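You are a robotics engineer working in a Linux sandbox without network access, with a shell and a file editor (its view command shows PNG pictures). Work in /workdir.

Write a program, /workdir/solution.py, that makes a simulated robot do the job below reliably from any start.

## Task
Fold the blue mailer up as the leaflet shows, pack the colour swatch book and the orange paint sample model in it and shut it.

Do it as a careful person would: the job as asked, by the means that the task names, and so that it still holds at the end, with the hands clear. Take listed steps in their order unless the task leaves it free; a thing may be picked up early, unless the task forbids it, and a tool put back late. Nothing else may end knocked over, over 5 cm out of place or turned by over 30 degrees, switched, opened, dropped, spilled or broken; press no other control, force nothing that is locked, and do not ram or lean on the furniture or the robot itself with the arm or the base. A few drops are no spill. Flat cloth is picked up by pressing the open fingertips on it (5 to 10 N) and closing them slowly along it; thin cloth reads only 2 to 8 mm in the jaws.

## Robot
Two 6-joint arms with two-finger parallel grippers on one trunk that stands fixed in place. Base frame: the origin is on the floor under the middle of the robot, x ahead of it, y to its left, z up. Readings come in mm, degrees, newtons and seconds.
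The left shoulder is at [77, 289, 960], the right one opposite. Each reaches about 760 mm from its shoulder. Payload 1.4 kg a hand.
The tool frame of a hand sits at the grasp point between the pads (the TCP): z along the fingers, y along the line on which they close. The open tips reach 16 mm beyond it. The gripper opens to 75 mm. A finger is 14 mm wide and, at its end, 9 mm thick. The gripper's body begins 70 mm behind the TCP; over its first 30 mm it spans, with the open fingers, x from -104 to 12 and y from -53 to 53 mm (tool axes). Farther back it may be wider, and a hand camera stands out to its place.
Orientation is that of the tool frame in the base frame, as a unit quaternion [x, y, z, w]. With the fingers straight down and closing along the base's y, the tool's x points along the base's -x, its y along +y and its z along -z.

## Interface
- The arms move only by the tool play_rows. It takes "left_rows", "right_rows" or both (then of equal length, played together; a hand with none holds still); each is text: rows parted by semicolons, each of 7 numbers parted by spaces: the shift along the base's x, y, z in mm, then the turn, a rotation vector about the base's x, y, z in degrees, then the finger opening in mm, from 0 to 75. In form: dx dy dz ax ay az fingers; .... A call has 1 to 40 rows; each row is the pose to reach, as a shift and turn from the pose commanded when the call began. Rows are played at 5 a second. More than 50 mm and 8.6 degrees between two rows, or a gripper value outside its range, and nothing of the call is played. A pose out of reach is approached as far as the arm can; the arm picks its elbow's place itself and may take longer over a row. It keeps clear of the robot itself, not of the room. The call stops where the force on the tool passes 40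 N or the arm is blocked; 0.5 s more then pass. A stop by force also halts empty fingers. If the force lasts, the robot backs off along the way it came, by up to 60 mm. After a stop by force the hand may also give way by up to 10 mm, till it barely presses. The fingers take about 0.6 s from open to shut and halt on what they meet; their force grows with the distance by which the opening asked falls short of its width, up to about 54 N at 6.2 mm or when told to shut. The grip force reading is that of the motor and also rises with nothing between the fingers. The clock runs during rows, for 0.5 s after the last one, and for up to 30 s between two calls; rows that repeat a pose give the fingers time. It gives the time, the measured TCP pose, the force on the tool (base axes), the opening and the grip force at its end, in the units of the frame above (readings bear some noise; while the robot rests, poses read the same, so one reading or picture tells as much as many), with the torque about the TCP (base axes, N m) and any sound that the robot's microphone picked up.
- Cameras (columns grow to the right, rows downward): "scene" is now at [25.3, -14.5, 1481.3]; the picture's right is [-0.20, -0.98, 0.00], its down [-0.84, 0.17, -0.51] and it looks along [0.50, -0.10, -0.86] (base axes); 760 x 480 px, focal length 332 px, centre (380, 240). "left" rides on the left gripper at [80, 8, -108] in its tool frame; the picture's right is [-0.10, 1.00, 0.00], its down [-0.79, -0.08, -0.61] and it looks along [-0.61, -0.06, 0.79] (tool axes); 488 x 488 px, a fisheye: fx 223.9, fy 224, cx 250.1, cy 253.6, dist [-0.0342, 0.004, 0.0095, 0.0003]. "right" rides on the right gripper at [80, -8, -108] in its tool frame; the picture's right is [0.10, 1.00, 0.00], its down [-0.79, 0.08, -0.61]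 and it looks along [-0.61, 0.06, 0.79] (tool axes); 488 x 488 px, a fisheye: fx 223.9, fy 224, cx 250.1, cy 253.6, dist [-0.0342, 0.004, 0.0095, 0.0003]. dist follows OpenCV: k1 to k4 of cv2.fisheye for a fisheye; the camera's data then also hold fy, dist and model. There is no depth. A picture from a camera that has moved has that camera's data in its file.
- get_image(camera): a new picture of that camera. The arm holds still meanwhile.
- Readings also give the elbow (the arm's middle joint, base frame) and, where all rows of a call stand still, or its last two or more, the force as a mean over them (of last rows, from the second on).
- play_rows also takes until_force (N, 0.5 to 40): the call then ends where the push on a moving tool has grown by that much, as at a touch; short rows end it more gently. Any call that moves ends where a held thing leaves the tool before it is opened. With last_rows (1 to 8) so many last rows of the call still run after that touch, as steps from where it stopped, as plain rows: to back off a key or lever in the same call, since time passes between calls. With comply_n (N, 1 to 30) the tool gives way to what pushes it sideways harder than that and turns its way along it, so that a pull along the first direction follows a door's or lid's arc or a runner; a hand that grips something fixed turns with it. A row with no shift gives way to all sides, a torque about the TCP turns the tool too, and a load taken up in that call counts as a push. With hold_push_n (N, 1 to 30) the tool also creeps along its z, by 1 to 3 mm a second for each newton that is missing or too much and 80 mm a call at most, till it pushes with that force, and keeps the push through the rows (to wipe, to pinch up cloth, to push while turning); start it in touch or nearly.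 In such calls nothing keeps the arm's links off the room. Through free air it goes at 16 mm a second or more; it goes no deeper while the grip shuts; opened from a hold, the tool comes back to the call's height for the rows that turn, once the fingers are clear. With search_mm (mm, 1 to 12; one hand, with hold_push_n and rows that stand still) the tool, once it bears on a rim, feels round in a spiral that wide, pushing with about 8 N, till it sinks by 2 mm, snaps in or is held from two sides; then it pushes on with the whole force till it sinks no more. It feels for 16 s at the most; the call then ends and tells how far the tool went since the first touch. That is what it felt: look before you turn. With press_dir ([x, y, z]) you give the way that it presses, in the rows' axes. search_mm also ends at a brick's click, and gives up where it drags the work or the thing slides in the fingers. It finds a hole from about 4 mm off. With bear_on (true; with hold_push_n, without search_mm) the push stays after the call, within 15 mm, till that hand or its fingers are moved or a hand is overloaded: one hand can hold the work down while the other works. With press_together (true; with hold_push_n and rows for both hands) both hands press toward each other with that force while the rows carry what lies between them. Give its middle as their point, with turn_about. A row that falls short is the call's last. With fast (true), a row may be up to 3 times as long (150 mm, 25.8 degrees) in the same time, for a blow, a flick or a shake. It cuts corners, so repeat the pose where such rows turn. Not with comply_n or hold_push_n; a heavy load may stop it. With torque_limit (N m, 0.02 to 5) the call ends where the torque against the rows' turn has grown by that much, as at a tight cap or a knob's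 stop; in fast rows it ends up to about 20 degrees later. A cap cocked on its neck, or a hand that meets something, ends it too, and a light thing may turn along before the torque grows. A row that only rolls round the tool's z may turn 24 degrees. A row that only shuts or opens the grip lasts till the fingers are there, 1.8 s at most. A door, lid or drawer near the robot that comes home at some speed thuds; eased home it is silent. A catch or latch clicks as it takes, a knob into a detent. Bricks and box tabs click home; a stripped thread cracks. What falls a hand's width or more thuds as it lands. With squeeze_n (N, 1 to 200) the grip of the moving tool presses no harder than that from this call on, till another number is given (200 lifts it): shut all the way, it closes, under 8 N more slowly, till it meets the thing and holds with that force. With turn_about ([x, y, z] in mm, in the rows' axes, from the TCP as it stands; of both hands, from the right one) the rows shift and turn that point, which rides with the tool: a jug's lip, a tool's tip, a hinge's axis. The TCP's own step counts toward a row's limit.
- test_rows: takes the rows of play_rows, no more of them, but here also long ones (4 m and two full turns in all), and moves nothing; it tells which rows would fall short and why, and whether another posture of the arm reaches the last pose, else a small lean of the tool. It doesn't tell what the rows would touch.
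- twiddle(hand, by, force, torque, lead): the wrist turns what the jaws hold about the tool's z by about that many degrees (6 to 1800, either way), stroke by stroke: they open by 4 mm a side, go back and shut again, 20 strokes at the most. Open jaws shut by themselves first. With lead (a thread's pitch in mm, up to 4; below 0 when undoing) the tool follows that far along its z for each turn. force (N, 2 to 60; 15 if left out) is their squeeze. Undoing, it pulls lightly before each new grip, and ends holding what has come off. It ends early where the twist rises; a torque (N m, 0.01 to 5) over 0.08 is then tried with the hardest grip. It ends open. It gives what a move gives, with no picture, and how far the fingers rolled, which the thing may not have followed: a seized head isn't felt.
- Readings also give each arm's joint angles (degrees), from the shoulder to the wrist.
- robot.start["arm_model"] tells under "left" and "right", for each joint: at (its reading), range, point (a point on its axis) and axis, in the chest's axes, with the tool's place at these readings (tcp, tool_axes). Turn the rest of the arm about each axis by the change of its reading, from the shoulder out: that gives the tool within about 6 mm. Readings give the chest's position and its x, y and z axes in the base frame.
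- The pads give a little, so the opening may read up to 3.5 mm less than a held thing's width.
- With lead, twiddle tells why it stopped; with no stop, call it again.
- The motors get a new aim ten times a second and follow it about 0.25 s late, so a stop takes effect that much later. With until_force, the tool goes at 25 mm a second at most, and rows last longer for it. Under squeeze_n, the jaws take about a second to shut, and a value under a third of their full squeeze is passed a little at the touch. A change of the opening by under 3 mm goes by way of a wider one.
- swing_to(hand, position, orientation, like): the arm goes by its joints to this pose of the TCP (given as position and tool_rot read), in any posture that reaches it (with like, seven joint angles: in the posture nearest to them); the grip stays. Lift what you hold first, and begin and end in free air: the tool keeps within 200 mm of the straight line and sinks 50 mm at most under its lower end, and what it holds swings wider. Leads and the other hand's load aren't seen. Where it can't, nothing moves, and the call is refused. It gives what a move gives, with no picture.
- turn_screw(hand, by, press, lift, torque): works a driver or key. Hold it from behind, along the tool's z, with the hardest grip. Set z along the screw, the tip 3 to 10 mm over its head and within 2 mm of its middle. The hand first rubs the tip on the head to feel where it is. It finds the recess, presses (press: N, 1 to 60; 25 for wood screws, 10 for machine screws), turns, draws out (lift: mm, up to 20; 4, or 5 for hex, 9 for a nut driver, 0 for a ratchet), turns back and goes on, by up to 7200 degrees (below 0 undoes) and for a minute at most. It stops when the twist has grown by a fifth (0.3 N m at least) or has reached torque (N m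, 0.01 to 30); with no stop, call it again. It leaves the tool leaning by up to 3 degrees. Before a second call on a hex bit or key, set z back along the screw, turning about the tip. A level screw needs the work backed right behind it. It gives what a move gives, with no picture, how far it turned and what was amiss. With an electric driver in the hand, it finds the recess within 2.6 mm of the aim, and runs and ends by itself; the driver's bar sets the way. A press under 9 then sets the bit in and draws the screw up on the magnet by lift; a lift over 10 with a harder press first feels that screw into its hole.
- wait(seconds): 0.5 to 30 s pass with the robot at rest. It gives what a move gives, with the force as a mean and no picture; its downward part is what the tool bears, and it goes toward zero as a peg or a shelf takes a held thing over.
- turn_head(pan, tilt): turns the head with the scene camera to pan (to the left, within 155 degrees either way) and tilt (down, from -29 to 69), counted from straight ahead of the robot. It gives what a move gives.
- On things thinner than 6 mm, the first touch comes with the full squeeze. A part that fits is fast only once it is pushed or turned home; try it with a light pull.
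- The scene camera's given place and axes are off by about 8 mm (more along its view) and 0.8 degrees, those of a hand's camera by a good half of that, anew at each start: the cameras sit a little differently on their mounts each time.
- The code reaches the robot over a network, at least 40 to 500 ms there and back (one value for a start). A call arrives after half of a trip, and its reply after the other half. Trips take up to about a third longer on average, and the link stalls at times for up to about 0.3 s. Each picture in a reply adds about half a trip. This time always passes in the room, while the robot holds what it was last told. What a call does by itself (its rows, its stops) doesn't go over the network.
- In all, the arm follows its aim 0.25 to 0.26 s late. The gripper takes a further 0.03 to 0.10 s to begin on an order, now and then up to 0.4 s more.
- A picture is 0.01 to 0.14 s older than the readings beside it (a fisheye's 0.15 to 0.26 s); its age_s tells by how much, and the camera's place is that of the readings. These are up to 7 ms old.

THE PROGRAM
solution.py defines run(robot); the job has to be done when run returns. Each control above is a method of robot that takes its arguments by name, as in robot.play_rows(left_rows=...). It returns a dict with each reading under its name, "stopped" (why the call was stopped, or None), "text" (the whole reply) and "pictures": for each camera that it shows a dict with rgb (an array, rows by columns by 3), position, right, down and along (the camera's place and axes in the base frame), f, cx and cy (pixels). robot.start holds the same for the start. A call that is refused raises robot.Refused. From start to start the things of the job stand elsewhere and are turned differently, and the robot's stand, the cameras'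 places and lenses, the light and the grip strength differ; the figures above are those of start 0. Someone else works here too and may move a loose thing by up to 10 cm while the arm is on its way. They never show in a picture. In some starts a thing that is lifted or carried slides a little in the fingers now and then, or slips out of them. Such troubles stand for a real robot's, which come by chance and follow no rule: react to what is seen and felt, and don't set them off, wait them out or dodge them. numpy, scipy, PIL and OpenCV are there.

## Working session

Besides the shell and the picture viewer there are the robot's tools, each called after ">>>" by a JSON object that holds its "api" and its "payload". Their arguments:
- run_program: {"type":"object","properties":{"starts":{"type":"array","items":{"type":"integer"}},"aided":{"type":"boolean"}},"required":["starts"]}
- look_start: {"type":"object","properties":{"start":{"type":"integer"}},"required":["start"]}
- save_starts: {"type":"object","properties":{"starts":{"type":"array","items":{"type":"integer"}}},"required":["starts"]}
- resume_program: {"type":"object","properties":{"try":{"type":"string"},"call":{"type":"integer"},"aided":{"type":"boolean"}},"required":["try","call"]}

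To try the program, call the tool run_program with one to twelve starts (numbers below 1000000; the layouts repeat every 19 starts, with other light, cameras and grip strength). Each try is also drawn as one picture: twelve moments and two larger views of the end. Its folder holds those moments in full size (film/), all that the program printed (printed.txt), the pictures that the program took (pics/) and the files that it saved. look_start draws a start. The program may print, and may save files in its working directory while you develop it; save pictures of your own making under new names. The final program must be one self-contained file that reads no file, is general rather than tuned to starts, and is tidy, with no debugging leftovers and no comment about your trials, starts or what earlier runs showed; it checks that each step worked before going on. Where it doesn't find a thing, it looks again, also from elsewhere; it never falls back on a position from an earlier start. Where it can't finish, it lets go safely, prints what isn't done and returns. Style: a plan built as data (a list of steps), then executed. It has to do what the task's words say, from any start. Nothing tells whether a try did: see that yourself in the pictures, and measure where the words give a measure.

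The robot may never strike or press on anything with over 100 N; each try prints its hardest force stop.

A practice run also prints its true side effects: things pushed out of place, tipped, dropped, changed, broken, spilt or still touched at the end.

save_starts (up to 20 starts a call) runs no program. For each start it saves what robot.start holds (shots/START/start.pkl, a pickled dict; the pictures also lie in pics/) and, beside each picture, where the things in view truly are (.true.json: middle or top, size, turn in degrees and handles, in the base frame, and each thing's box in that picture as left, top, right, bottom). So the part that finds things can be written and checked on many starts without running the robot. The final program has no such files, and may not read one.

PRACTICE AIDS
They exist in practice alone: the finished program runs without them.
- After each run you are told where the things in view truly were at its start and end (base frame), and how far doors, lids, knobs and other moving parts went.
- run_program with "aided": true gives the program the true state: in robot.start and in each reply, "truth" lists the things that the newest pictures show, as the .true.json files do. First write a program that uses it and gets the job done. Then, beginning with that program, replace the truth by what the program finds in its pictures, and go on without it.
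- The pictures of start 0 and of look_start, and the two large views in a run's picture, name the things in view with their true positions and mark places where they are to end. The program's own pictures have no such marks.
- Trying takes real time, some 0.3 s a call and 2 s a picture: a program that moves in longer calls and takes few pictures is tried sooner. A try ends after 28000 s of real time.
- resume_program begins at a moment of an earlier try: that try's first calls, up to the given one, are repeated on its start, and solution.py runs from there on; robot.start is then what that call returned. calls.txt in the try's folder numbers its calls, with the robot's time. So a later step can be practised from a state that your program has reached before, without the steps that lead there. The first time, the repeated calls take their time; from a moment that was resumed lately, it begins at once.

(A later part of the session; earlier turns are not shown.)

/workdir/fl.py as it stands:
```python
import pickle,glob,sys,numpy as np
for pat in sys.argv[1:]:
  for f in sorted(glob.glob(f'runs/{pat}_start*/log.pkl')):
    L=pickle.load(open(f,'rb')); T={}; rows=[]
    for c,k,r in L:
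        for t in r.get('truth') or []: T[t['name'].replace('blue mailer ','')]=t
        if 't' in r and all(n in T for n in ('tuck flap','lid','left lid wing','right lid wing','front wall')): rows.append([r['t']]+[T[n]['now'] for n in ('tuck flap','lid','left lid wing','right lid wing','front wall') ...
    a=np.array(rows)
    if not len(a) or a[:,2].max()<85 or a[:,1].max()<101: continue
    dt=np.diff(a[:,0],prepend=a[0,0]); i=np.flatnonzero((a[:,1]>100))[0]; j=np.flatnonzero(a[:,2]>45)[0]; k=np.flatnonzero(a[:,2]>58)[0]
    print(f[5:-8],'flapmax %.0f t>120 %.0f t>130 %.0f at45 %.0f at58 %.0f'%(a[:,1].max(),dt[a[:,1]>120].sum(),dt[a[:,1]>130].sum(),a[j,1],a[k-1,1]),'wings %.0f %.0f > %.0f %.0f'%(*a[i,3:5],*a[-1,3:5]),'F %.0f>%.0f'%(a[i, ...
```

```bash
cd /workdir; ls; wc -l geo.py eye.py act.py ways.py job.py plan.py final.py; set -f; ./lg 046 148 '== flap' | head -120
```

```text
__pycache__
a1.py
a2.py
a3.py
a4.py
aa.py
act.py
allq.pkl
aud.py
bd.py
bd2.py
bd3.py
body.py
body2.py
body3.py
box.py
bs.py
build.py
cal.pkl
cal.py
cal2.py
calchk.py
calchk2.py
cl.py
cl2.py
dev.py
drive.py
driver.py
dry.py
dump.py
e1.py
e2.py
e3.py
ed.py
ev.py
ev2.py
ev3.py
exp_A2.py
eye.py
final.py
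fing.py
fl.py
flat.py
fm.py
frc.py
g1.py
g2.py
g3.py
g4.py
g5.py
geo.py
it.py
job.py
jq.py
lay.py
lean.py
lg
lib.py
mont.py
mot.py
mv.py
mvd.py
near.py
o1.py
o10.py
o11.py
o2.py
o3.py
o4.py
o5.py
o6.py
o7.py
o8.py
o9.py
old
p1.py
p2.py
p3.py
pics
pk.py
pk2.py
plan.py
plan1.py
pu.py
q1.py
q2.py
q3.py
rect.py
rect2.py
rect3.py
runs
seq.py
sh.py
sh2.py
shi.py
shots
sim0.py
solution.py
st.py
st2.py
st3.py
st4.py
st5.py
st6.py
start0
t1.py
tb
top.py
tr.py
v
vis.py
w1.py
ways.py
wedge.py
wm.py
xp.py
xq.py
xr.py
z1.py
z2.py
   346 geo.py
   419 eye.py
   257 act.py
   388 ways.py
   746 job.py
    73 plan.py
  2196 final.py
  4425 total
# 046_start148
562 == flap err[-6 13 y2] | 
579 ridge l[0 39 149] F[-1 -1 5] op38 err[-4 11 y3] | fl=107
580 looked 0 105 0.82 l[0 37 150] F[-1 -1 5] op38 err[-5 14 y3] | 
581 arc 7 l[1 27 138] F[1 1 4] op37 err[-5 14 y3] | lid=7 fl=120
582 arc 14 l[2 21 135] F[3 3 2] op42 err[-5 14 y3] | 
583 arc 22 l[2 13 129] F[-2 0 2] op40 err[-6 14 y3] | lid=12
584 arc 29 l[3 7 122] F[-3 0 4] op47 err[-6 14 y3] | lid=16
586 arc 36 l[4 -3 113] F[2 3 3] op43 err[-5 13 y3] | lid=27 fl=124
587 arc 35 l[4 -3 113] F[-2 1 1] op47 err[-5 13 y3] | fl=119
588 arc 41 l[3 -8 109] F[2 2 2] op48 err[-5 13 y4] | lid=32
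589 arc 48 l[2 -15 104] F[-1 1 3] op47 err[-6 14 y4] | lid=38
590 backstop r[1 -55 3] F[0 -1 1] op0 err[-7 13 y4] | fl=116
594 looked 27 118 0.68 l[2 -2 98] F[2 1 3] op42 err[-3 15 y2] | fl=129
595 arc 35 l[-4 -5 106] F[3 2 0] op44 err[-9 5 y4] | lid=29 fl=127
596 arc 43 l[-3 -10 107] F[1 0 1] op44 err[-9 3 y4] | 
597 arc 51 l[-3 -17 100] F[0 0 2] op44 err[-8 3 y4] | lid=38
598 looked 33 119 0.70 l[1 -5 102] F[0 0 2] op44 err[-6 11 y2] | 
599 arc 41 l[3 -9 106] F[1 0 2] op44 err[-5 4 y2] | lid=35 fl=122
600 arc 50 l[3 -15 101] F[2 1 2] op44 err[-5 4 y2] | lid=41
601 arc 58 l[3 -21 91] F[-4 1 4] op45 err[-5 4 y2] | lid=50
602 arc 66 l[2 -23 81] F[0 0 5] op43 err[-5 3 y2] | lid=59
603 looked 60 120 0.65 l[1 -18 84] F[0 0 5] op43 err[-6 8 y2] | 
604 arc 64 l[1 -20 79] F[-1 0 3] op44 err[-6 6 y2] | lid=62
605 arc 69 l[1 -22 74] F[-2 -1 4] op44 err[-7 5 y2] | lid=67
606 turned l[0 -28 77] F[0 0 7] op48 err[-6 4 y2] | lid=78 fl=97
608 opened l[0 -40 70] F[1 2 3] op75 err[-8 5 y2] | lid=88 fl=91
611 shut l[-1 -45 66] F[0 0 10] op75 err[-7 0 y2] | lid=91 fl=88
613 seen 83 l[1 -27 133] F[0 0 -1] op75 err[-6 9 y2] | lid=82 fl=95
616 -- lid err[-6 9 y2] | 
617 == lid err[-5 11 y2] | 
620 END err[-5 11 y2] | F=83 B=91 lid=82 fl=95 lfe=89 lbe=89 lo=90 lt=86 li=94 lw=90 rfe=89 rbe=89 ro=90 rt=86 ri=94 rw=90 col[6 -9 10 y-178 t0] ora[4 -5 27 y-180 t0]
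t 1365.6 {'take:314 scoop:279': 3}
marks survey:1 front wall:17 back wall:138 back wall upright:173 lback ear:183 lfront ear:214 louter wall:243 linner wall:262 rback ear:316 rfront ear:350 router wall:372
03:11
```

```bash
cd /workdir; export OMP_NUM_THREADS=1 OPENBLAS_NUM_THREADS=1; timeout 200 python3 fl.py 046; cat plan.py
```

```text
046_start135 flapmax 121 t>120 4 t>130 0 at45 115 at58 109 wings 90 88 > 90 89 F 87>86 final lid 91.4 flap 88.1
046_start140 flapmax 124 t>120 15 t>130 0 at45 113 at58 112 wings 89 90 > 89 90 F 86>86 final lid 91.4 flap 88.1
046_start141 flapmax 126 t>120 33 t>130 0 at45 120 at58 120 wings 88 87 > 89 89 F 87>87 final lid 91.4 flap 88.1
046_start143 flapmax 125 t>120 7 t>130 0 at45 111 at58 111 wings 90 89 > 90 89 F 87>87 final lid 91.5 flap 88.0
046_start145 flapmax 124 t>120 5 t>130 0 at45 117 at58 110 wings 88 89 > 89 89 F 83>83 final lid 91.4 flap 88.0
046_start146 flapmax 120 t>120 0 t>130 0 at45 111 at58 110 wings 90 91 > 90 91 F 84>84 final lid 91.9 flap 87.4
046_start147 flapmax 128 t>120 22 t>130 0 at45 121 at58 118 wings 90 91 > 90 91 F 83>83 final lid 91.4 flap 88.0
046_start148 flapmax 129 t>120 33 t>130 0 at45 121 at58 121 wings 90 90 > 90 90 F 83>83 final lid 82.1 flap 94.7
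046_start149 flapmax 127 t>120 7 t>130 0 at45 118 at58 113 wings 91 90 > 91 90 F 87>87 final lid 91.6 flap 87.8
046_start150 flapmax 123 t>120 6 t>130 0 at45 116 at58 113 wings 89 87 > 89 89 F 88>87 final lid 91.4 flap 88.1
046_start152 flapmax 126 t>120 27 t>130 0 at45 121 at58 119 wings 88 87 > 89 89 F 86>86 final lid 91.4 flap 88.1
046_start158 flapmax 120 t>120 2 t>130 0 at45 114 at58 109 wings 86 87 > 89 89 F 86>85 final lid 91.4 flap 88.1
from job import *

# ---------------------------------------------------------------- the plan


class Step(NamedTuple):
    name: str
    action: object
    arguments: tuple = ()
    creases: dict = {}  # the least angles at which the step has to leave them
    spare: float = 0    # it is done over once if they stand less than this beyond those
    packs: str = ''
    locks: dict = {}    # the angles and spreads of the creases that stay put after it

    def worked(self, job, first):
        return job.holds(self.packs) if self.packs else job.shows(self.creases, self.spare * first)


def side_steps(side):
    return [Step(f'{side} back ear', Job.fold_ear, (side, 'back'), {f'{side} back ear': 58}, 14),
            Step(f'{side} front ear', Job.fold_ear, (side, 'front'), {f'{side} front ear': 58}, 14),
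            Step(f'{side} outer wall', Job.raise_side, (side,), {f'{side} outer': 27}),
            Step(f'{side} inner wall', Job.roll_side, (side,), {f'{side} outer': 78, f'{side} inner': 75}, locks={
                'front': (85.5, 1.5), 'back': (88, 2), f'{side} front ear': (89.5, .5), f'{side} back ear': (89.5, .5),
                f'{side} outer': (89.5, .5), f'{side} top': (84, 3), f'{side} inner': (95, 3)})]


PLAN = [Step('survey', Job.survey),
        Step('front wall', Job.fold_front, (), {'front': 55}, 8),
        Step('back wall', Job.fold_back, (), {'back': 38}),
        Step('back wall upright', Job.set_back, (), {'back': 62}, 8),
        *side_steps(LEFT),
        *side_steps(RIGHT),
        Step('swatch book', Job.pack, ('book',), packs='book'),
        Step('paint sample', Job.pack, ('model',), packs='model'),
        *[Step(f'{side} wing', Job.fold_wing, (side,), {f'{side} wing': 74}, 8, locks={f'{side} wing': (91, 3)})
          for side in (RIGHT, LEFT)],
        Step('flap', Job.fold_flap, (), {'flap': 34}),
        Step('lid', Job.shut, (), {'lid': 81})]
ATTEMPTS = 5


def carry_out(job, step):
    """Does a step until it is seen to have worked; after trouble it lets go and finds the mailer anew."""
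    troubled, job.shunned = False, []
    for attempt in range(ATTEMPTS):
        try:
            if troubled and job.site:
                job.recover(step.creases)
                if (step.creases or step.packs) and step.worked(job, True):
                    return True
            if attempt > 1:
                job.shunned.append(job.belief.place)
            troubled = False
            step.action(job, *step.arguments)
            if step.worked(job, attempt == 0):
                return True
        except (Trouble, np.linalg.LinAlgError) as trouble:
            print(f'{step.name}: {trouble}')
            troubled = True
    return False


def run(robot):
    job = Job(robot)
    for number, step in enumerate(PLAN):
        if not carry_out(job, step):
            print('Not done:', ', '.join(left.name for left in PLAN[number:]))
            break
        job.belief.locked.update(step.locks)
    else:
        print('The mailer is folded, packed and shut.')
    job.back_off()
```

```bash
cd /workdir; sed -n 1,380p job.py
```

```text
from ways import *

# ---------------------------------------------------------------- the job

SEEN = .55  # a picture agrees with the belief if this share of the edges lies where it should
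PICK_GAP = 64


class Job(Rig):
    def __init__(self, robot):
        super().__init__(robot)
        self.hinge = self.radius = self.angle = self.rise = self.site = self.picked_at = None
        self.rests = dict.fromkeys([*PANELS], 0)  # the angles that creases spring back to
        self.shunned = []  # places of the mailer at which the present step has failed

    def note(self, tag, hand=None):
        pass

    # ------------------------------------------------------------ looking

    def expect(self, name, angle, spread):
        self.belief.assume(Belief.CREASE[name], angle, spread)

    def crease(self, name):
        return self.belief.angles[name]

    def doubt_folds(self):
        self.belief.doubt([Belief.CREASE[name] for name in CREASES if self.crease(name) > 10], 12)

    def look(self, camera):
        """Corrects the belief by a picture. If that of a hand's camera tells too little, the scene camera has to agree."""
        self.track()
        self.belief.loosen(camera)
        view = self.view(camera)
        belief = self.belief.seen(view)
        if belief.share < SEEN + (.1 if camera in HANDS else .3):
            self.belief.doubt(Belief.PLACE, vec(8, 8, 3))
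            if camera not in HANDS:
                self.doubt_folds()
            belief = max(belief, self.belief.sought(view, 48, 12), key=lambda trial: trial.merit + 10 * (trial is belief))
        if belief.share > SEEN + min(np.linalg.norm((belief.place - self.belief.place)[:2]) / 200, .22):
            self.belief = belief
            self.anchor()
        elif camera in HANDS:
            self.look('scene')
        else:
            raise Trouble('the mailer is not where it should be')

    def views(self, middle):
        """Pictures of the table round a point, taken from one place after another."""
        for pan in (5, -15, 20):
            self.call('turn_head', pan=pan, tilt=60)
            yield self.view('scene')
        for hand in set(HANDS) - {self.holder}:
            self.travel(hand, overlook(hand, middle, self.belief.frames()), np.eye(4))
            self.belief.loosen(hand)
            view = self.view(hand)
            self.park(hand)
            yield view

    def find_mailer(self, reach=150, turn=60):
        """Searches for the mailer, and for more and more of its creases, until a picture agrees."""
        self.belief.doubt(Belief.PLACE, vec(reach, reach, turn) / 2)
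        for view in self.views(self.belief.place):
            belief = self.belief.sought(view, reach, turn)
            if belief.share > SEEN + .2:
                self.belief = belief
                return view
            reach, turn = 330, max(turn, 84)
            self.doubt_folds()
        raise Trouble('the mailer is not to be found')

    def find_item(self, name, middle):
        """The place of the book or the model: near this middle if it is there, else anywhere on the table."""
        for view in self.views(middle):
            camera = self.belief.camera(view)[0]
            for window in [middle, *itertools.product((self.site.front + 150, self.site.back - 150), (-250, 0, 250))]:
                place, score = match_item(view, camera, name, vec(*window[:2], 0), 160)
                if score > .45 and self.site.front < place[0] < self.site.back + 40:
                    return place
        raise Trouble(f'the {name} is not to be found')

    def survey(self):
        """Finds the mailer and the room round it, and learns how each arm's readings are off."""
        self.belief.mean[Belief.PLACE] = 430, 130, 0
        for hand in HANDS:
            self.park(hand)
        view = self.find_mailer(330, 180)
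        camera = self.belief.camera(view)[0]
        tray = match_item(view, camera, 'model', vec(450, -100, 0), 300)[0][:2]
        self.site = find_site(view, camera, self.belief.frames(), tray)
        tray = (self.find_item('model', tray) + self.find_item('book', tray))[:2] / 2
        self.site = find_site(view, camera, self.belief.frames(), tray)
        for hand in (RIGHT, LEFT):
            self.travel(hand, overlook(hand, self.belief.place, self.belief.frames()), np.eye(4))
            self.look(hand)
            self.park(hand)

    def shows(self, creases, spare):
        """Whether these creases are seen to be folded far enough, with this much to spare."""
        if any(self.belief.spread(name) > 4 for name in creases):
            for hand in set(HANDS) - {self.holder}:
                self.park(hand)
        self.look('scene')
        return all(self.crease(name) >= least + spare for name, least in creases.items())

    def back_off(self):
        """Lets go and takes both hands away."""
        for hand in list(self.loads):
            with suppress(Trouble):
                self.put_back(hand)
        holder, self.holder, self.loads = self.holder, None, {}
        if holder:
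            self.belief.doubt([Belief.CREASE[name] for name in carried_by(self.hinge.name)[-2:]], 15)
        hands = sorted(HANDS, key=lambda hand: hand == holder)
        for hand in hands:
            with suppress(Trouble):
                self.regain(hand)
            here, way_out = self.read(hand), self.hinge.depth(self.radius) + 24 if hand == holder else 80
            if here.tip[2] < TABLE + 170 or hand == holder:
                here = here._replace(gap=30 if hand == holder else 75 * (here.gap > 4))
                with suppress(Trouble):
                    self.play(hand, [here] * 3, squeeze_n=200)
                with suppress(Trouble):
                    self.play(hand, [here._replace(tip=here.tip + 10 * Z - way_out * here.axes[:, 2])])
        for hand in hands * 2:
            with suppress(Trouble):
                self.park(hand)

    def recover(self, creases):
        """Gets clear of the mailer and finds it again, with these creases in doubt."""
        self.back_off()
        for name in ('lid', 'flap'):
            self.expect(name, min(self.crease(name), self.rests[name]), 4 + 8 * (self.crease(name) > 10))
        self.belief.doubt([Belief.CREASE[name] for name in CREASES if {name, PANELS[name].parent} & set(creases)], 25)
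        self.find_mailer()

    # ------------------------------------------------------------ choosing where to work

    def released(self, name):
        """The angle that a crease will have once no hand holds it."""
        if name in self.belief.locked:
            return self.belief.locked[name][0]
        held = self.holder and name in carried_by(self.hinge.name)[-2:]
        return min(max(self.crease(name), 0), self.rests[name]) if held else self.crease(name)

    def grips(self):
        """The pinches by which the mailer can be carried as it is now."""
        front, back, lid, flap = map(self.released, ('front', 'back', 'lid', 'flap'))
        grips = []
        if self.holder:
            angle = max(self.released(self.hinge.name), SCOOP * (self.hinge.name == 'front'))
            grips.append(Grip(self.holder, self.hinge.at({'back': back, 'lid': lid}), angle, self.radius, self.held_way))
        for hand in HANDS:
            if min(self.crease(side + ' wing') for side in HANDS) > 50:
                grips += [Grip(hand, hinge, flap, FLAP_GRIP) for hinge in flap_hinges(hand, lid)]
                continue
            if min(self.crease(side + ' outer') for side in HANDS) < 80:
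                grips += [Grip(hand, hinge, max(front, SCOOP), WALL_GRIP) for hinge in wall_need(hand, 0).options]
            if back > 38:
                grips += [Grip(hand, hinge, lid, LID_GRIP) for hinge in lid_hinges(hand, back, self.crease(hand + ' wing') < 20)]
        return grips

    def crowding(self, places):
        shunned = [(abs(places - place)[:, :2].max(1) < 40) & (abs(wrap(places - place)[:, 2]) < 16) for place in self.shunned]
        return self.site.crowding(self.belief.angles, places) + 40 * sum(shunned)

    def room(self, needs):
        return min((need.rooms(self.belief.place[None]).max() for need in needs), default=99)

    def prospect(self, need):
        """How well a need can be met here or at a place nearby."""
        moves = lattice([(-90, 90), (-180, 180), (-60, 60)], 30)
        places = self.belief.place + moves
        return (np.minimum(need.rooms(places).max(0), 14) - abs(moves) @ vec(.02, .02, .05) - .4 * self.crowding(places)).max()

    def settle(self, hold, *needs, any_grip=False):
        """Brings the mailer to where these needs are met, and has it held as asked or not at all."""
        for _ in range(5):
            self.track()
            grips, held = self.grips(), 0 if self.holder else None
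            fit = bool(hold) and self.holder == hold.hand and (
                any_grip or self.hinge in hold.options and self.radius < GRIP[self.hinge.name] + 1)
            if fit and not self.shunned and self.room([hold._replace(options=[self.hinge]), *needs]) > 10:
                return
            route, room = plan_move(self.belief.place, grips, held, hold, needs, self.crowding, not fit)
            self.note('station %s %.0f c%.0f/%.0f %s' % (np.int32(route[-1][1]), room, self.crowding(route[-1][1][None])[0], self.crowding(vec(*[p for _, p in route])).max(), [k and int(k) for k, _ in itertools.groupby(n for n, _ in route)]))
            if room < -4:
                raise Trouble('there is no place at which the hands reach the work')
            carried = [place for _, place in itertools.takewhile(lambda stop: stop[0] == held, route)]
            if len(carried) > 1:
                self.park(OTHER[self.holder])
                self.carry(carried)
            route = route[len(carried):]
            if route and self.holder:
                self.let_go()
                route = route[1:]
            if not route:
                return
            grip = grips[route[0][0]]
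            self.park(OTHER[grip.hand])
            self.pinch(grip.hand, grip.hinge, grip.radius, SCOOP if grip.hinge.name == 'front' else -90)
        raise Trouble('the mailer does not come to its place')

    def slide(self, needs):
        """Pushes the flat blank to where one of these needs is met."""
        def room(places):
            return np.max([need.rooms(places).max(0) for need in needs], 0)

        for number in range(8):
            if room(self.belief.place[None])[0] > (2 if number else -2):
                return
            push = plan_push(self.belief.place, lambda places: np.minimum(room(places), 9) - .3 * self.crowding(places), self.site)
            if push is None:
                return
            need = max((push.need(hand, self.site) for hand in HANDS), key=lambda need: self.room([need]))
            hand, option = need.hand, need.best(self.belief.place)
            start = push.way(option, -RUN_UP)
            self.note('station push %s %s %s %.0f -> %s' % (push, hand, option, self.room([need]), push.outcome(self.belief.place[None])[0]))
            self.travel(hand, start.but(55 * Z))
            self.look(hand)
            self.go(hand, start.but(22 * Z))
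            self.ease(hand, start.but(12 * Z), start.but(4 * Z))
            self.go(hand, start.but(press=4), start.but(press=4), *[push.way(option, push.length + 10, 4)] * 3, steady=True, shift=12)
            self.note('pushed %s' % np.round(push.outcome(self.belief.place[None])[0]), hand)
            end = push.way(option, push.length - 14)
            self.go(hand, end.but(press=3), end.but(55 * Z), steady=True, shift=18)
            self.belief.mean[Belief.PLACE] = push.outcome(self.belief.place[None])[0]
            self.park(hand)
            self.find_mailer()
            self.note('found')

    # ------------------------------------------------------------ holding the mailer by a panel

    def lift_edge(self, hand, hinge, touch, first):
        """Breaks the crease of a flat panel, so that its edge stays a little off the table."""
        def pose(lean, gap, press=0):
            return straddle(hinge, 8, lean, gap, press)

        start = pose(-2, 75)
        self.travel(hand, start.but(55 * Z))
        self.look(hand)
        self.go(hand, start.but(22 * Z))
        self.ease(hand, start.but(12 * Z))
        for _ in range(3 * touch):
            misses = self.touch_down(hand, start)
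            self.note('touch %s' % np.round(misses, 1), hand)
            self.go(hand, start.but(9 * Z), steady=True)
            if np.abs(misses).max() < 4:
                break
        self.ease(hand, start.but(6 * Z), start.but(3 * Z))
        self.go(hand, start.but(press=2), *[pose(first, 75, 20)] * 2, steady=True, shift=10)

        def squeezing(lean, width):
            way = pose(lean, width, 20)
            return way._replace(at=way.tip, pad=0, gap=0)

        self.go(hand, *[squeezing(first, hinge.width + 8)] * 3, steady=True, squeeze_n=12)
        width = self.opening(hand)
        self.note('squeezed %.1f' % self.reading[hand + '_finger_force'], hand)
        if width > hinge.width + (1 if touch else -5):
            ways = [squeezing(lean, width) for lean in steps(first + 1.5, 40, 5)]
            ways = ways[:5] + [way for way in ways[5:] if reach_room(hand, self.belief.place[None], [way])[0] > 2]
            with suppress(Trouble):
                self.go(hand, *ways, *ways[-1:] * 6, steady=True)
            self.note('lift %.1f' % self.reading[hand + '_finger_force'], hand)
            lean = np.arcsin(self.where(hand).axes[:, 2] @ hinge.out) / RAD
            with suppress(Trouble):
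                self.go(hand, pose(lean, 75, 8), pose(.6 * lean, 75, 4), pose(.3 * lean, 75), turn=5, squeeze_n=200)
            self.go(hand, pose(0, 75).but(45 * Z))
            self.expect(hinge.name, 20, 8)
        else:
            self.go(hand, squeezing(0, width).but(press=0), squeezing(0, width).but(20 * Z, press=0))
            self.go(hand, start.but(45 * Z), squeeze_n=200)
        self.belief.doubt(Belief.PLACE, vec(6, 6, 3))

    def scoop(self, hand, hinge):
        """Pinches a panel whose edge is a little off the table."""
        self.travel(hand, hinge.way(hinge.width + 14, 30, SCOOP, 40, pad=-1))
        self.look(hand)
        rest = min(self.crease(hinge.name), SCOOP)
        over = np.clip((hinge.width * sin(rest) - 6 - hinge.corner) / sin(SCOOP) + hinge.corner, 6, 24)

        def lower_finger(angle, gap=None):
            gap = over * np.tan((SCOOP - angle) * RAD) + CARD if gap is None else gap
            return hinge.way(hinge.width * cos(angle) - over * cos(SCOOP), hinge.width * sin(angle) - over * sin(SCOOP) - 1,
                             SCOOP, gap, pad=-1)

        start = lower_finger(rest, 40)
        self.go(hand, start.but(26 * hinge.out + 12 * Z))
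        self.ease(hand, start.but(24 * hinge.out + 4 * Z), start.but(14 * hinge.out + Z), start)
        self.note('scoop %.0f' % over, hand)
        self.go(hand, lower_finger(rest, lower_finger(rest).gap + 8), *map(lower_finger, np.linspace(rest, SCOOP, 5)),
                *[lower_finger(SCOOP, 0)] * 3, steady=True, shift=15)
        self.grasped(hand, hinge, SCOOP, hinge.width - over)

    def pinch(self, hand, hinge, radius, least=-90):
        """Pinches a panel that stands up."""
        depth, gap = hinge.depth(radius), 30 if hinge.name == 'front' else 48
        entry = hinge.at(self.belief.angles).grip(max(self.crease(hinge.name), least), radius, gap + 14).but(back=depth + 26)
        self.travel(hand, entry.but(-40 * Y * (hinge.name != 'front')))  # seen edge-on, a panel does not show its angle
        self.look(hand)
        hinge, angle = hinge.at(self.belief.angles), max(self.crease(hinge.name), least)
        self.go(hand, *[hinge.grip(angle, radius, gap + 14).but(back=depth + extra) for extra in (24, 10)],
                hinge.grip(angle, radius, gap), *[hinge.grip(angle, radius, opening) for opening in (20, 0, 0, 0)])
        self.grasped(hand, hinge, angle, radius)

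    def take(self, hand, hinge):
        """Pinches a panel next to the table, flat or raised."""
        for attempt in range(4):
            if self.crease(hinge.name) > 42:
                return self.pinch(hand, hinge, hinge.width - 36, SCOOP)
            if self.crease(hinge.name) > (23, 23, 17, 11)[attempt]:
                return self.scoop(hand, hinge)
            flat = self.crease(hinge.name) < 4
            self.lift_edge(hand, hinge, flat, (-3.5, -2, -4.5, -1)[attempt] if flat else -4.5)
            self.look(hand)
        raise Trouble(f'the {hinge.name} panel stays flat')

    def grasped(self, hand, hinge, angle, radius):
        self.note('pinch', hand)
        if self.opening(hand) < EMPTY:
            raise Trouble(f'the {hand} hand missed the {hinge.name} panel')
        self.holder, self.hinge, self.radius, self.angle, self.rise = hand, hinge, radius, angle, 0
        self.held_way = hinge.grip(angle, radius)
        for name in carried_by(hinge.name)[-2:]:
            self.rests[name] = max(self.rests[name], self.crease(name))
        self.anchor()
        self.held_error *= (*hinge.line[:2], 0)  # the pinch draws the card into line with the fingers

    def bend(self, angle, press=0, rise=0, under=None):
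        """Turns the held panel about its crease, and the panel that bears it to the angle under."""
        def hinge(bearing):
            return self.hinge.at({**self.hinge.angles, parent: bearing})

        parent = PANELS[self.hinge.name].parent
        start = vec(self.hinge.angles.get(parent, 0), self.angle, self.rise)
        end = vec(start[0] if under is None else under, angle, rise)
        way = hinge(end[0]).grip(angle, self.radius)
        self.go(self.holder, *[hinge(b).grip(a, self.radius, 0, min(press, 4)).but(up * Z) for b, a, up in steps(start, end, 6, 6, 20)],
                *[way.but(rise * Z, press=press)] * 2)
        self.hinge, self.angle, self.rise, self.held_way = hinge(end[0]), angle, rise, way
        for name, value in ((self.hinge.name, angle), (parent, under)):
            if value is not None:
                self.expect(name, value, 4)
                self.rests[name] = max(self.rests[name], .6 * value)

    def swing_lid(self, back, lid=0, press=0, rise=0):
        self.bend(lid, press, rise, back)

    def poses_along(self, places, start):
        """The mailer's frames along a route, smoothed and begun at this place."""
        places = vec(*places[:1] * 2, *places, *places[-1:] * 2)
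        places[:, 2] = np.unwrap(places[:, 2], period=360)
        places = (places[:-2] + places[1:-1] + places[2:]) / 3 - places[0] + start
        return [place_frame(place, self.belief.mean[Belief.HEIGHT]) for place in places]

    def carry(self, places):
        poses = self.poses_along(places, self.held_place())
        self.play(self.holder, [self.aim(self.holder, self.held_way.but(4 * Z), pose) for pose in poses] +
                  [self.aim(self.holder, self.held_way, poses[-1])] * 2)
        self.track()
        self.belief.doubt(Belief.PLACE, vec(4, 4, 2))

    def let_go(self, angle=None):
        name = self.hinge.name
        angle = angle or max(self.released(name), SCOOP * (name == 'front'))
        self.bend(angle, under=self.released('back') if name == 'lid' else None)
        self.track()
        hand, hinge, radius = self.holder, self.hinge, self.radius
        self.go(hand, *[hinge.grip(angle, radius, gap) for gap in (8, 22, 30, 30)])
        self.holder = None
        self.go(hand, hinge.grip(angle, radius, 30).but(back=hinge.depth(radius) + 24))
        self.expect(name, angle, 8 if angle > 5 else 3)
        self.belief.doubt(Belief.PLACE, vec(3, 3, 1.5))

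    # ------------------------------------------------------------ the folds

    def fold_front(self):
        needs = [front_need(hand, self.site) for hand in HANDS]
```

```bash
cd /workdir; sed -n 380,746p job.py
```

```text
        needs = [front_need(hand, self.site) for hand in HANDS]
        if not self.holder:
            if self.crease('front') < 4:
                self.slide(needs)
            need = max(needs, key=lambda need: self.room([need]))
            self.take(need.hand, need.best(self.belief.place))
        hand = self.holder
        self.bend(80)
        self.settle(wall_need(hand, 70, 110, FRONT_FOLD + 3), any_grip=True)
        self.bend(FRONT_FOLD, 5)
        self.wait(8)
        self.note('over', hand)
        self.bend(80)
        for side in HANDS:  # the ears have met the table
            self.expect(f'{side} front ear', -10, 4)

    def fold_back(self, hand=LEFT):
        """Raises the back wall with one hand, while the other one keeps the base down."""
        def pose(angle):
            return under_flap(toward, angle).on(side)

        side, needs = OTHER[hand], back_needs(hand)
        self.settle(*needs)
        hinge, toward = (need.best(self.belief.place) for need in needs[1:3])
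        outward = -SIGN[side] * X
        self.travel(side, pose(0).but(65 * outward + 35 * Z))
        self.look(side)
        self.bend(45, rise=100)
        self.go(side, pose(0).but(50 * outward + 12 * Z), pose(0).but(8 * Z))
        self.ease(side, pose(0))
        self.let_go(WALL_LOW)
        self.travel(hand, presser(hinge).but(65 * Z))
        self.go(hand, presser(hinge).but(20 * Z))
        self.go(hand, presser(hinge, 4), presser(hinge, HOLD), presser(hinge, HOLD), shift=12)
        self.note('press', hand)
        with suppress(Trouble):
            for angle in steps(10, BACK_RAISE, 12):
                self.ease(side, pose(angle))
        self.wait(5)
        self.note('back held', side)
        self.go(side, *map(pose, steps(angle - 8, 35, 10)), pose(35).but(70 * outward))
        self.go(hand, presser(hinge, 3), presser(hinge).but(65 * Z))
        self.expect('back', 50, 8)
        self.belief.doubt(Belief.PLACE, vec(5, 5, 3))
        self.look(side)

    def set_back(self, hand=RIGHT):
        """Bends the back wall far over, so that it stays up."""
        self.settle(lid_need(hand, (60, 0), (80, 0)))
        self.swing_lid(80)
        self.settle(lid_need(hand, (80, 0), (115, 0), (BACK_FOLD, -5)))
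        self.swing_lid(BACK_FOLD, -5, 4)
        self.wait(9)
        self.note('back over', hand)
        self.swing_lid(80)

    def hold_side(self, side):
        self.settle(*side_needs(side, self.crease(OTHER[side] + ' outer') > 80))

    def lean_out(self, angle, press=0, rise=0):
        """Leans the front wall out, unless the other side already holds it upright."""
        if self.hinge.name == 'lid':
            self.swing_lid(88, 0, .6 * press, rise)
        else:
            self.bend(angle, press, rise)

    def fold_ear(self, side, end):
        def pose(angle, out=0, up=0):
            return behind_ear(end, self.crease(end), angle).but(vec(-out, 0, up)).on(side)

        if end == 'back':
            self.settle(*back_ear_needs(side))
            self.swing_lid(87, LID_BACK * (self.crease(OTHER[side] + ' outer') < 80), 6)
        else:
            self.hold_side(side)
            self.lean_out(88, LID_HOLD)
        self.travel(side, pose(-15, 45, 20))
        self.look(side)
        start = min(self.crease(f'{side} {end} ear') - 15, max(self.crease(f'{side} {end} ear') - 25, -15))
        self.go(side, pose(start, 25), pose(start))
        self.ease(side, *map(pose, steps(start + 5, EAR_FOLD, 16)))
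        self.wait(7)
        self.note('ear held', side)
        self.ease(side, pose(EAR_FOLD - 25), pose(EAR_FOLD - 55), keep=.5)
        self.go(side, *map(pose, steps(EAR_FOLD - 55, 45, 15)), pose(45, 25, 10), pose(45, 50, 30))
        self.expect(f'{side} {end} ear', 80, 10)
        if end == 'back':
            self.swing_lid(86 if self.crease(OTHER[side] + ' outer') > 80 else 74, 5)
        self.look(side)

    def raise_side(self, side):
        def beside(x, z):
            return at_side(x, z, 48, forward=0).on(side)

        self.hold_side(side)
        self.travel(side, beside(-240, 35))
        self.look(side)
        self.lean_out(70, rise=70)
        self.go(side, beside(-235, 18), beside(-188, 18))
        self.lean_out(76, press=LID_HOLD)
        self.ease(side, *[under_side(a).on(side) for a in steps(15, 65, 11)])
        self.lean_out(90, HOLD)
        self.ease(side, *[under_side(a).on(side) for a in steps(65, 92, 13)])
        self.wait(3)
        self.note('side up', side)
        self.go(side, *[under_side(a).on(side) for a in steps(90, 28, 12)], under_side(28).but(-30 * X).on(side))
        for name, angle, spread in (('outer', 48, 8), ('top', 3, 4), ('inner', 2, 3)):
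            self.expect(f'{side} {name}', angle, spread)
        self.look(side)

    def roll_side(self, side):
        def stroke(z, gap=0, press=0):
            return at_side(-85, z, 0, gap).but(press=press).on(side)

        self.settle(*roll_needs(side))
        self.swing_lid(89, -2, 5)
        start = min(self.crease(side + ' outer') - 20, 40)
        self.travel(side, under_side(start).but(-30 * X).on(side))
        self.look(side)
        self.note('upright', side)
        self.go(side, under_side(start).on(side))
        self.ease(side, *[under_side(a).on(side) for a in steps(start + 5, 90, 13)])
        self.ease(side, *[rolling(a).on(side) for a in steps(0, 90, 16)])
        self.swing_lid(UPRIGHT, -3, 5)
        for name, angle, spread in (('outer', 88, 8), ('top', 85, 8), ('inner', 12, 6)):
            self.expect(f'{side} {name}', angle, spread)
        self.look(side)
        self.note('roll 90', side)
        if self.crease(side + ' outer') < 68:
            raise Trouble(f'the {side} wall has slipped off the finger')
        self.ease(side, *[rolling(a).on(side) for a in steps(90, 160, 13)])
        self.note('roll 160', side)
        self.heard = ''
        self.go(side, rolling(169).but(press=5).on(side), rolling(178).but(press=8).on(side), *[stroke(21, 0, 10)] * 3, steady=True, shift=8)
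        self.note('closed', side)
        for squeeze in (8, 12, 18):
            if 'click' not in self.heard:
                self.go(side, stroke(19, 15), stroke(19, 15), stroke(32, 15), stroke(32, 15))
                self.go(side, *[stroke(32)] * 4, stroke(28, 0, 10), *[stroke(24, 0, 20)] * 2, squeeze_n=squeeze, shift=10)
                self.note('stroke', side)
                self.go(side, *[stroke(24, 0, 20)] * 3, squeeze_n=200)
        self.go(side, stroke(19), stroke(19, 30), stroke(19, 30), stroke(19, 30), stroke(90, 30))
        for name, angle in (('outer', 90), ('top', 87), ('inner', 93)):
            self.expect(f'{side} {name}', angle, 3 if 'click' in self.heard else 16)
        self.look(side)

    def pick(self, hand, option, name, place):
        """Takes the book or the model from where it lies, the fingertips next to its foot and clear of the tray's rim."""
        def pose(up, gap=0, aside=5):
            across = spin(Z * place[2]) @ Y
            at = vec(*place[:2], TRAY_FLOOR + up) + across * np.copysign(1, across[:2] @ (self.site.tray - place[:2])) * aside
            return item_grip(option, at, place[2], gap)

        (length, width, height), best = ITEMS[name], .3
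        for aside in (5, 55, -45, 5):  # a glint on the thing moves with the camera
            if best > .55 or reach_room(hand, np.zeros((1, 3)), [pose(75 - TABLE, PICK_GAP, aside)])[0] < -4:
                continue
            self.travel(hand, pose(75, PICK_GAP, aside), np.eye(4))
            self.belief.loosen(hand)
            view = self.view(hand)
            near, far = (match_item(view, self.belief.camera(view)[0], name, place, *span) for span in ((20, 0), (130, 90)))
            found, score = near if near[1] > far[1] - .15 else (far[0], min(far[1], .54))
            move = vec(*(found - place)[:2], wrap(2 * (found - place)[2]) / 2)
            self.note('item %.2f %.2f %s' % (near[1], far[1], np.round(move)))
            if score > best:
                place, best = place + move, score
        if best == .3:
            raise Trouble(f'the {hand} camera does not find the {name}')
        self.travel(hand, pose(75, PICK_GAP), np.eye(4))
        self.picked_at = pose(2)
        self.go(hand, *[self.local(pose(up, PICK_GAP)) for up in (70, 37)])
        self.ease(hand, *[self.local(pose(up, PICK_GAP)) for up in (29, 22, 8)])
        self.go(hand, *[self.local(pose(0, PICK_GAP)).but(press=2)] * 2, steady=True, shift=8)
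        self.note('down', hand)
        self.go(hand, *[self.local(pose(1)).but(press=abs(option[2]) / 3)] * 6, steady=True, squeeze_n=30)
        if abs(self.opening(hand) - width) > 8:
            raise Trouble(f'the {name} is not in the {hand} hand')
        thing = lattice([(-length / 2, length / 2), (-width / 2, width / 2), (-2, height)], 15)
        self.loads[hand] = thing @ spin(Z * place[2]).T @ self.true_frame(hand)[:3, :3]
        self.go(hand, *[self.local(pose(up)) for up in (45, 95)], shift=20)
        self.note('picked', hand)

    def put_back(self, hand):
        """Sets a carried thing down where it was taken from."""
        self.check_grips()
        self.regain(hand)
        self.play(hand, [self.aims[hand]._replace(tip=self.aims[hand].tip + 50 * Z)])
        self.travel(hand, self.picked_at.but(90 * Z), np.eye(4))
        self.go(hand, self.local(self.picked_at.but(30 * Z)))
        self.ease(hand, *[self.local(self.picked_at.but(up * Z)) for up in (20, 0)])
        del self.loads[hand]
        self.go(hand, *[self.local(self.picked_at.but(up * Z, gap=PICK_GAP - 8)) for up in (0, 0, 0, 70)], steady=True, squeeze_n=200)

    def pack(self, name):
        """Lays the book in the middle of the mailer, or the model on the book."""
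        def pose(shift, gap=0):
            return item_grip(setting, rest + shift, 0, gap)

        for hand in set(HANDS) - {self.holder}:
            self.park(hand)
        place, gap = self.find_item(name, self.site.tray), ITEMS[name][1] + 9
        rest = vec(0, -4, CARD / 2 + 1 + (ITEMS['book'][2] if name == 'model' else 0))
        need = max((pack_need(hand, vec(*place[:2], TRAY_FLOOR + 8), place[2], rest) for hand in HANDS), key=self.prospect)
        self.settle(None, need)
        hand, (taking, setting) = need.hand, need.best(self.belief.place)
        self.note('station %s %s %s' % (hand, taking, setting))
        self.park(OTHER[hand])
        self.look('scene')
        self.pick(hand, taking, name, place)
        self.travel(hand, pose(vec(0, -35, 88)))
        self.look(hand)
        self.go(hand, pose(vec(0, -8, 81)))
        self.ease(hand, pose(vec(0, -3, 73)), pose(30 * Z), pose(2 * Z))
        self.note('SET', hand)
        del self.loads[hand]
        self.go(hand, *[pose(up * Z, gap) for up in (2, 2, 2, 73)], pose(vec(0, -35, 98), gap), steady=True, squeeze_n=200)
        self.park(hand)

    def holds(self, name):
        """Whether the book or the model is seen to lie in the mailer."""
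        self.look('scene')
        return any(share_in_mailer(view, self.belief.camera(view)[0], self.belief.pose, name) > .3
                   for view in self.views(self.belief.place))

    def fold_wing(self, side):
        def pose(angle, out=0):
            return behind_wing(self.belief.angles, angle).but(-out * X).on(side)

        self.settle(*wing_needs(side, self.belief.angles))
        self.swing_lid(88, 0, 6)
        self.travel(side, pose(-20, 45))
        self.look(side)
        start = max(self.crease(f'{side} wing') - 30, -20)
        self.go(side, pose(start, 25), pose(start))
        self.ease(side, *map(pose, steps(start + 5, WING_FOLD, 16)))
        self.wait(7)
        self.note('wing held', side)
        self.ease(side, pose(WING_FOLD - 25), pose(WING_FOLD - 55), keep=.5)
        self.go(side, *map(pose, steps(WING_FOLD - 55, 55, 15)), pose(55, 60))
        self.expect(f'{side} wing', 92, 10)
        self.look(side)

    def fold_flap(self):
        """Breaks the flap's crease; the hand that has the best reach for it also tucks it in."""
        def needs(hand):
            return flap_need(hand), tuck_need(hand), backstop_need(OTHER[hand], self.site)

        hand = max(HANDS, key=lambda hand: min(map(self.prospect, needs(hand))))
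        self.settle(*needs(hand))
        self.park(OTHER[hand])
        self.bend(FLAP_RAISE, 5)
        self.wait(4)
        self.note('flap held', hand)
        self.let_go()
        self.look(hand)

    def pinch_ridge(self, hand, option):
        """Folds the flap toward the lid, between the fingertips."""
        def pose(flap, spare):
            return astride(option, self.crease('back'), self.crease('lid'), flap, spare).on(hand)

        self.travel(hand, pose(self.crease('flap') - 10, 25).but(35 * Z))
        self.look(hand)
        self.go(hand, pose(self.crease('flap') - 12, 25).but(12 * Z))
        for angle in steps(self.crease('flap') - 12, FLAP_FOLD, 14):
            self.ease(hand, pose(angle, np.interp(angle, [70, 112], [20, 0])))
        self.rests['flap'] = .62 * FLAP_FOLD
        self.expect('flap', FLAP_FOLD - 5, 5.5)
        self.note('ridge', hand)
        self.look_along_ridge(hand)

    def look_along_ridge(self, hand):
        """Finds how far the pinched lid has come: where it lags, the mailer has slid on before the hand."""
        def guess(angle):
            slid = LID_DEPTH * (sin(lid) - sin(angle)) * self.belief.pose[:2, 1]
            return self.belief.guess(free, (*self.belief.place[:2] - slid, angle))

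        self.belief.loosen(hand)
        self.belief.doubt(Belief.CREASE['lid'], 4)
        view, lid, free = self.view(hand), self.crease('lid'), [0, 1, Belief.CREASE['lid']]
        belief = max((self.belief.fitted(view, guess(angle), free) for angle in np.arange(lid + 8, -9, -8)),
                     key=lambda trial: trial.merit)
        if belief.share < SEEN - .1:
            raise Trouble('the lid is not between the fingers')
        self.belief = belief
        self.note('looked %.0f %.0f %.2f' % (self.crease('lid'), self.crease('flap'), belief.share), hand)

    def lower_lid(self, hand, option, goal):
        self.rests['lid'] = max(self.rests['lid'], .5 * goal)
        for angle in steps(self.crease('lid'), goal, 9):
            self.ease(hand, astride(option, 90, angle, FLAP_FOLD).on(hand))
            self.note('  arc %.0f' % angle, hand)
        self.expect('lid', goal - 8, 5)
        self.expect('flap', FLAP_FOLD + 7, 5)
        self.belief.doubt(Belief.PLACE, vec(3, 5, 2))

    def break_lid(self, hand, option):
        """Breaks the lid's crease, while the other hand keeps the mailer from sliding."""
        def stand(*shift, press=0):
            return backstop(lean, press).but(vec(*shift)).on(other)

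        other = OTHER[hand]
        lean = backstop_need(other, self.site).best(self.belief.place)
        self.park(hand)
        self.travel(other, stand(0, -50, 40))
        self.look(other)
        self.go(other, stand(0, -20, 22))
        self.ease(other, stand(0, -12, 10), stand(0, -5, 5), stand(0, 1, 4))
        self.go(other, *[stand(0, 1, 0, press=8)] * 2, steady=True)
        self.belief.doubt(Belief.PLACE, vec(3, 3, 1))
        self.pinch_ridge(hand, option)
        self.lower_lid(hand, option, LID_BROKEN - 12)
        with suppress(Trouble):  # the hands may be too near each other for the rest
            self.lower_lid(hand, option, LID_BROKEN)
        self.wait(2)
        self.note('backstop', other)
        self.go(other, stand(-25, -25, 0, press=3), stand(-40, -40, 6), stand(*BACKSTOP_OFF))
        self.park(other)
        self.look_along_ridge(hand)

    def tuck(self, hand, option):
        """Lowers the lid by its pinched ridge, so that the flap passes inside the front wall."""
        if self.crease('lid') < 25:
            self.break_lid(hand, option)
        else:
            self.park(OTHER[hand])
            self.pinch_ridge(hand, option)
        for goal in (LID_BROKEN + 3, LID_TUCKED):
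            self.lower_lid(hand, option, goal)
            self.look_along_ridge(hand)
            if self.crease('lid') < goal - 21:
                raise Trouble('the lid does not come down')
        self.lower_lid(hand, option, LID_TUCKED + 3)
        self.go(hand, *[shutting(option, LID_SEATED, 3, self.aims[hand].gap).on(hand)] * 2, steady=True, shift=8, turn=4)
        self.note('  turned', hand)
        self.ease(hand, shutting(option, LID_SEATED + 2, 0, self.aims[hand].gap).on(hand), shutting(option, LID_SEATED + 3).on(hand))
        self.note('  opened', hand)

    def shut(self):
        """Tucks the flap in, unless it is in, and presses the lid down."""
        def pose(angle, press=0):
            return shutting(option, angle, press).on(hand)

        def needs(hand):
            return [tuck_need(hand), backstop_need(OTHER[hand], self.site)][:2 if self.crease('lid') < 25 else 1]

        hand = max(HANDS, key=lambda hand: self.room(needs(hand)))
        if self.room(needs(hand)) < -3 and self.crease('lid') < 25:
            self.settle(None, *needs(hand))
        option = tuck_need(hand).best(self.belief.place)
        if self.crease('lid') < LID_TUCKED:
            self.tuck(hand, option)
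        else:
            self.travel(hand, pose(self.crease('lid') - 10).but(25 * Z))
            self.look(hand)
            self.go(hand, pose(self.crease('lid') - 10), pose(LID_SEATED), shift=10)
        self.ease(hand, pose(90))
        self.go(hand, *[pose(91, 10)] * 2)
        self.wait(20)
        self.note('shut', hand)
        self.go(hand, pose(91), pose(80), pose(55), pose(55).but(40 * Z), shift=14)
        self.expect('lid', 80, 15)
        self.expect('flap', 90, 5.5)
        self.look(hand)
        self.note('seen %.0f' % self.crease('lid'), hand)
        self.park(hand)
        self.wait(10)
```

```bash
cd /workdir; ls runs | tail -20; ls runs/046_start148 | head -20; grep -n -i click runs/046_start148/* 2>/dev/null | head; tail -25 runs/046_start148/calls.txt | cut -c1-220
```

```text
043_start125
043_start127
043_start129
043_start130
043_start132
044_start130
045_start133
045_start137
046_start135
046_start140
046_start141
046_start143
046_start145
046_start146
046_start147
046_start148
046_start149
046_start150
046_start152
046_start158
calls.txt
film
film.png
log.pkl
log.txt
looks.pkl
marks2.pkl
pics
printed.txt
solution.py
runs/046_start148/log.txt:61:312 SOUND heard: click
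runs/046_start148/log.txt:78:418 SOUND heard: click
597 1274.5 s play_rows
598 1274.8 s get_image
599 1277.5 s play_rows
600 1278.8 s play_rows
601 1280.1 s play_rows
602 1281.8 s play_rows
603 1282.0 s get_image
604 1284.8 s play_rows
605 1286.6 s play_rows
606 1289.4 s play_rows
607 1290.4 s play_rows
608 1291.4 s play_rows
609 1292.4 s play_rows
610 1293.6 s play_rows
611 1314.4 s wait
612 1317.0 s play_rows
613 1317.3 s get_image
614 1319.0 s swing_to
615 1322.1 s play_rows
616 1332.8 s wait
617 1333.1 s get_image
618 1334.8 s wait
619 1365.6 s wait
620 1365.8 s get_image
621 1369.2 s turn_head
```

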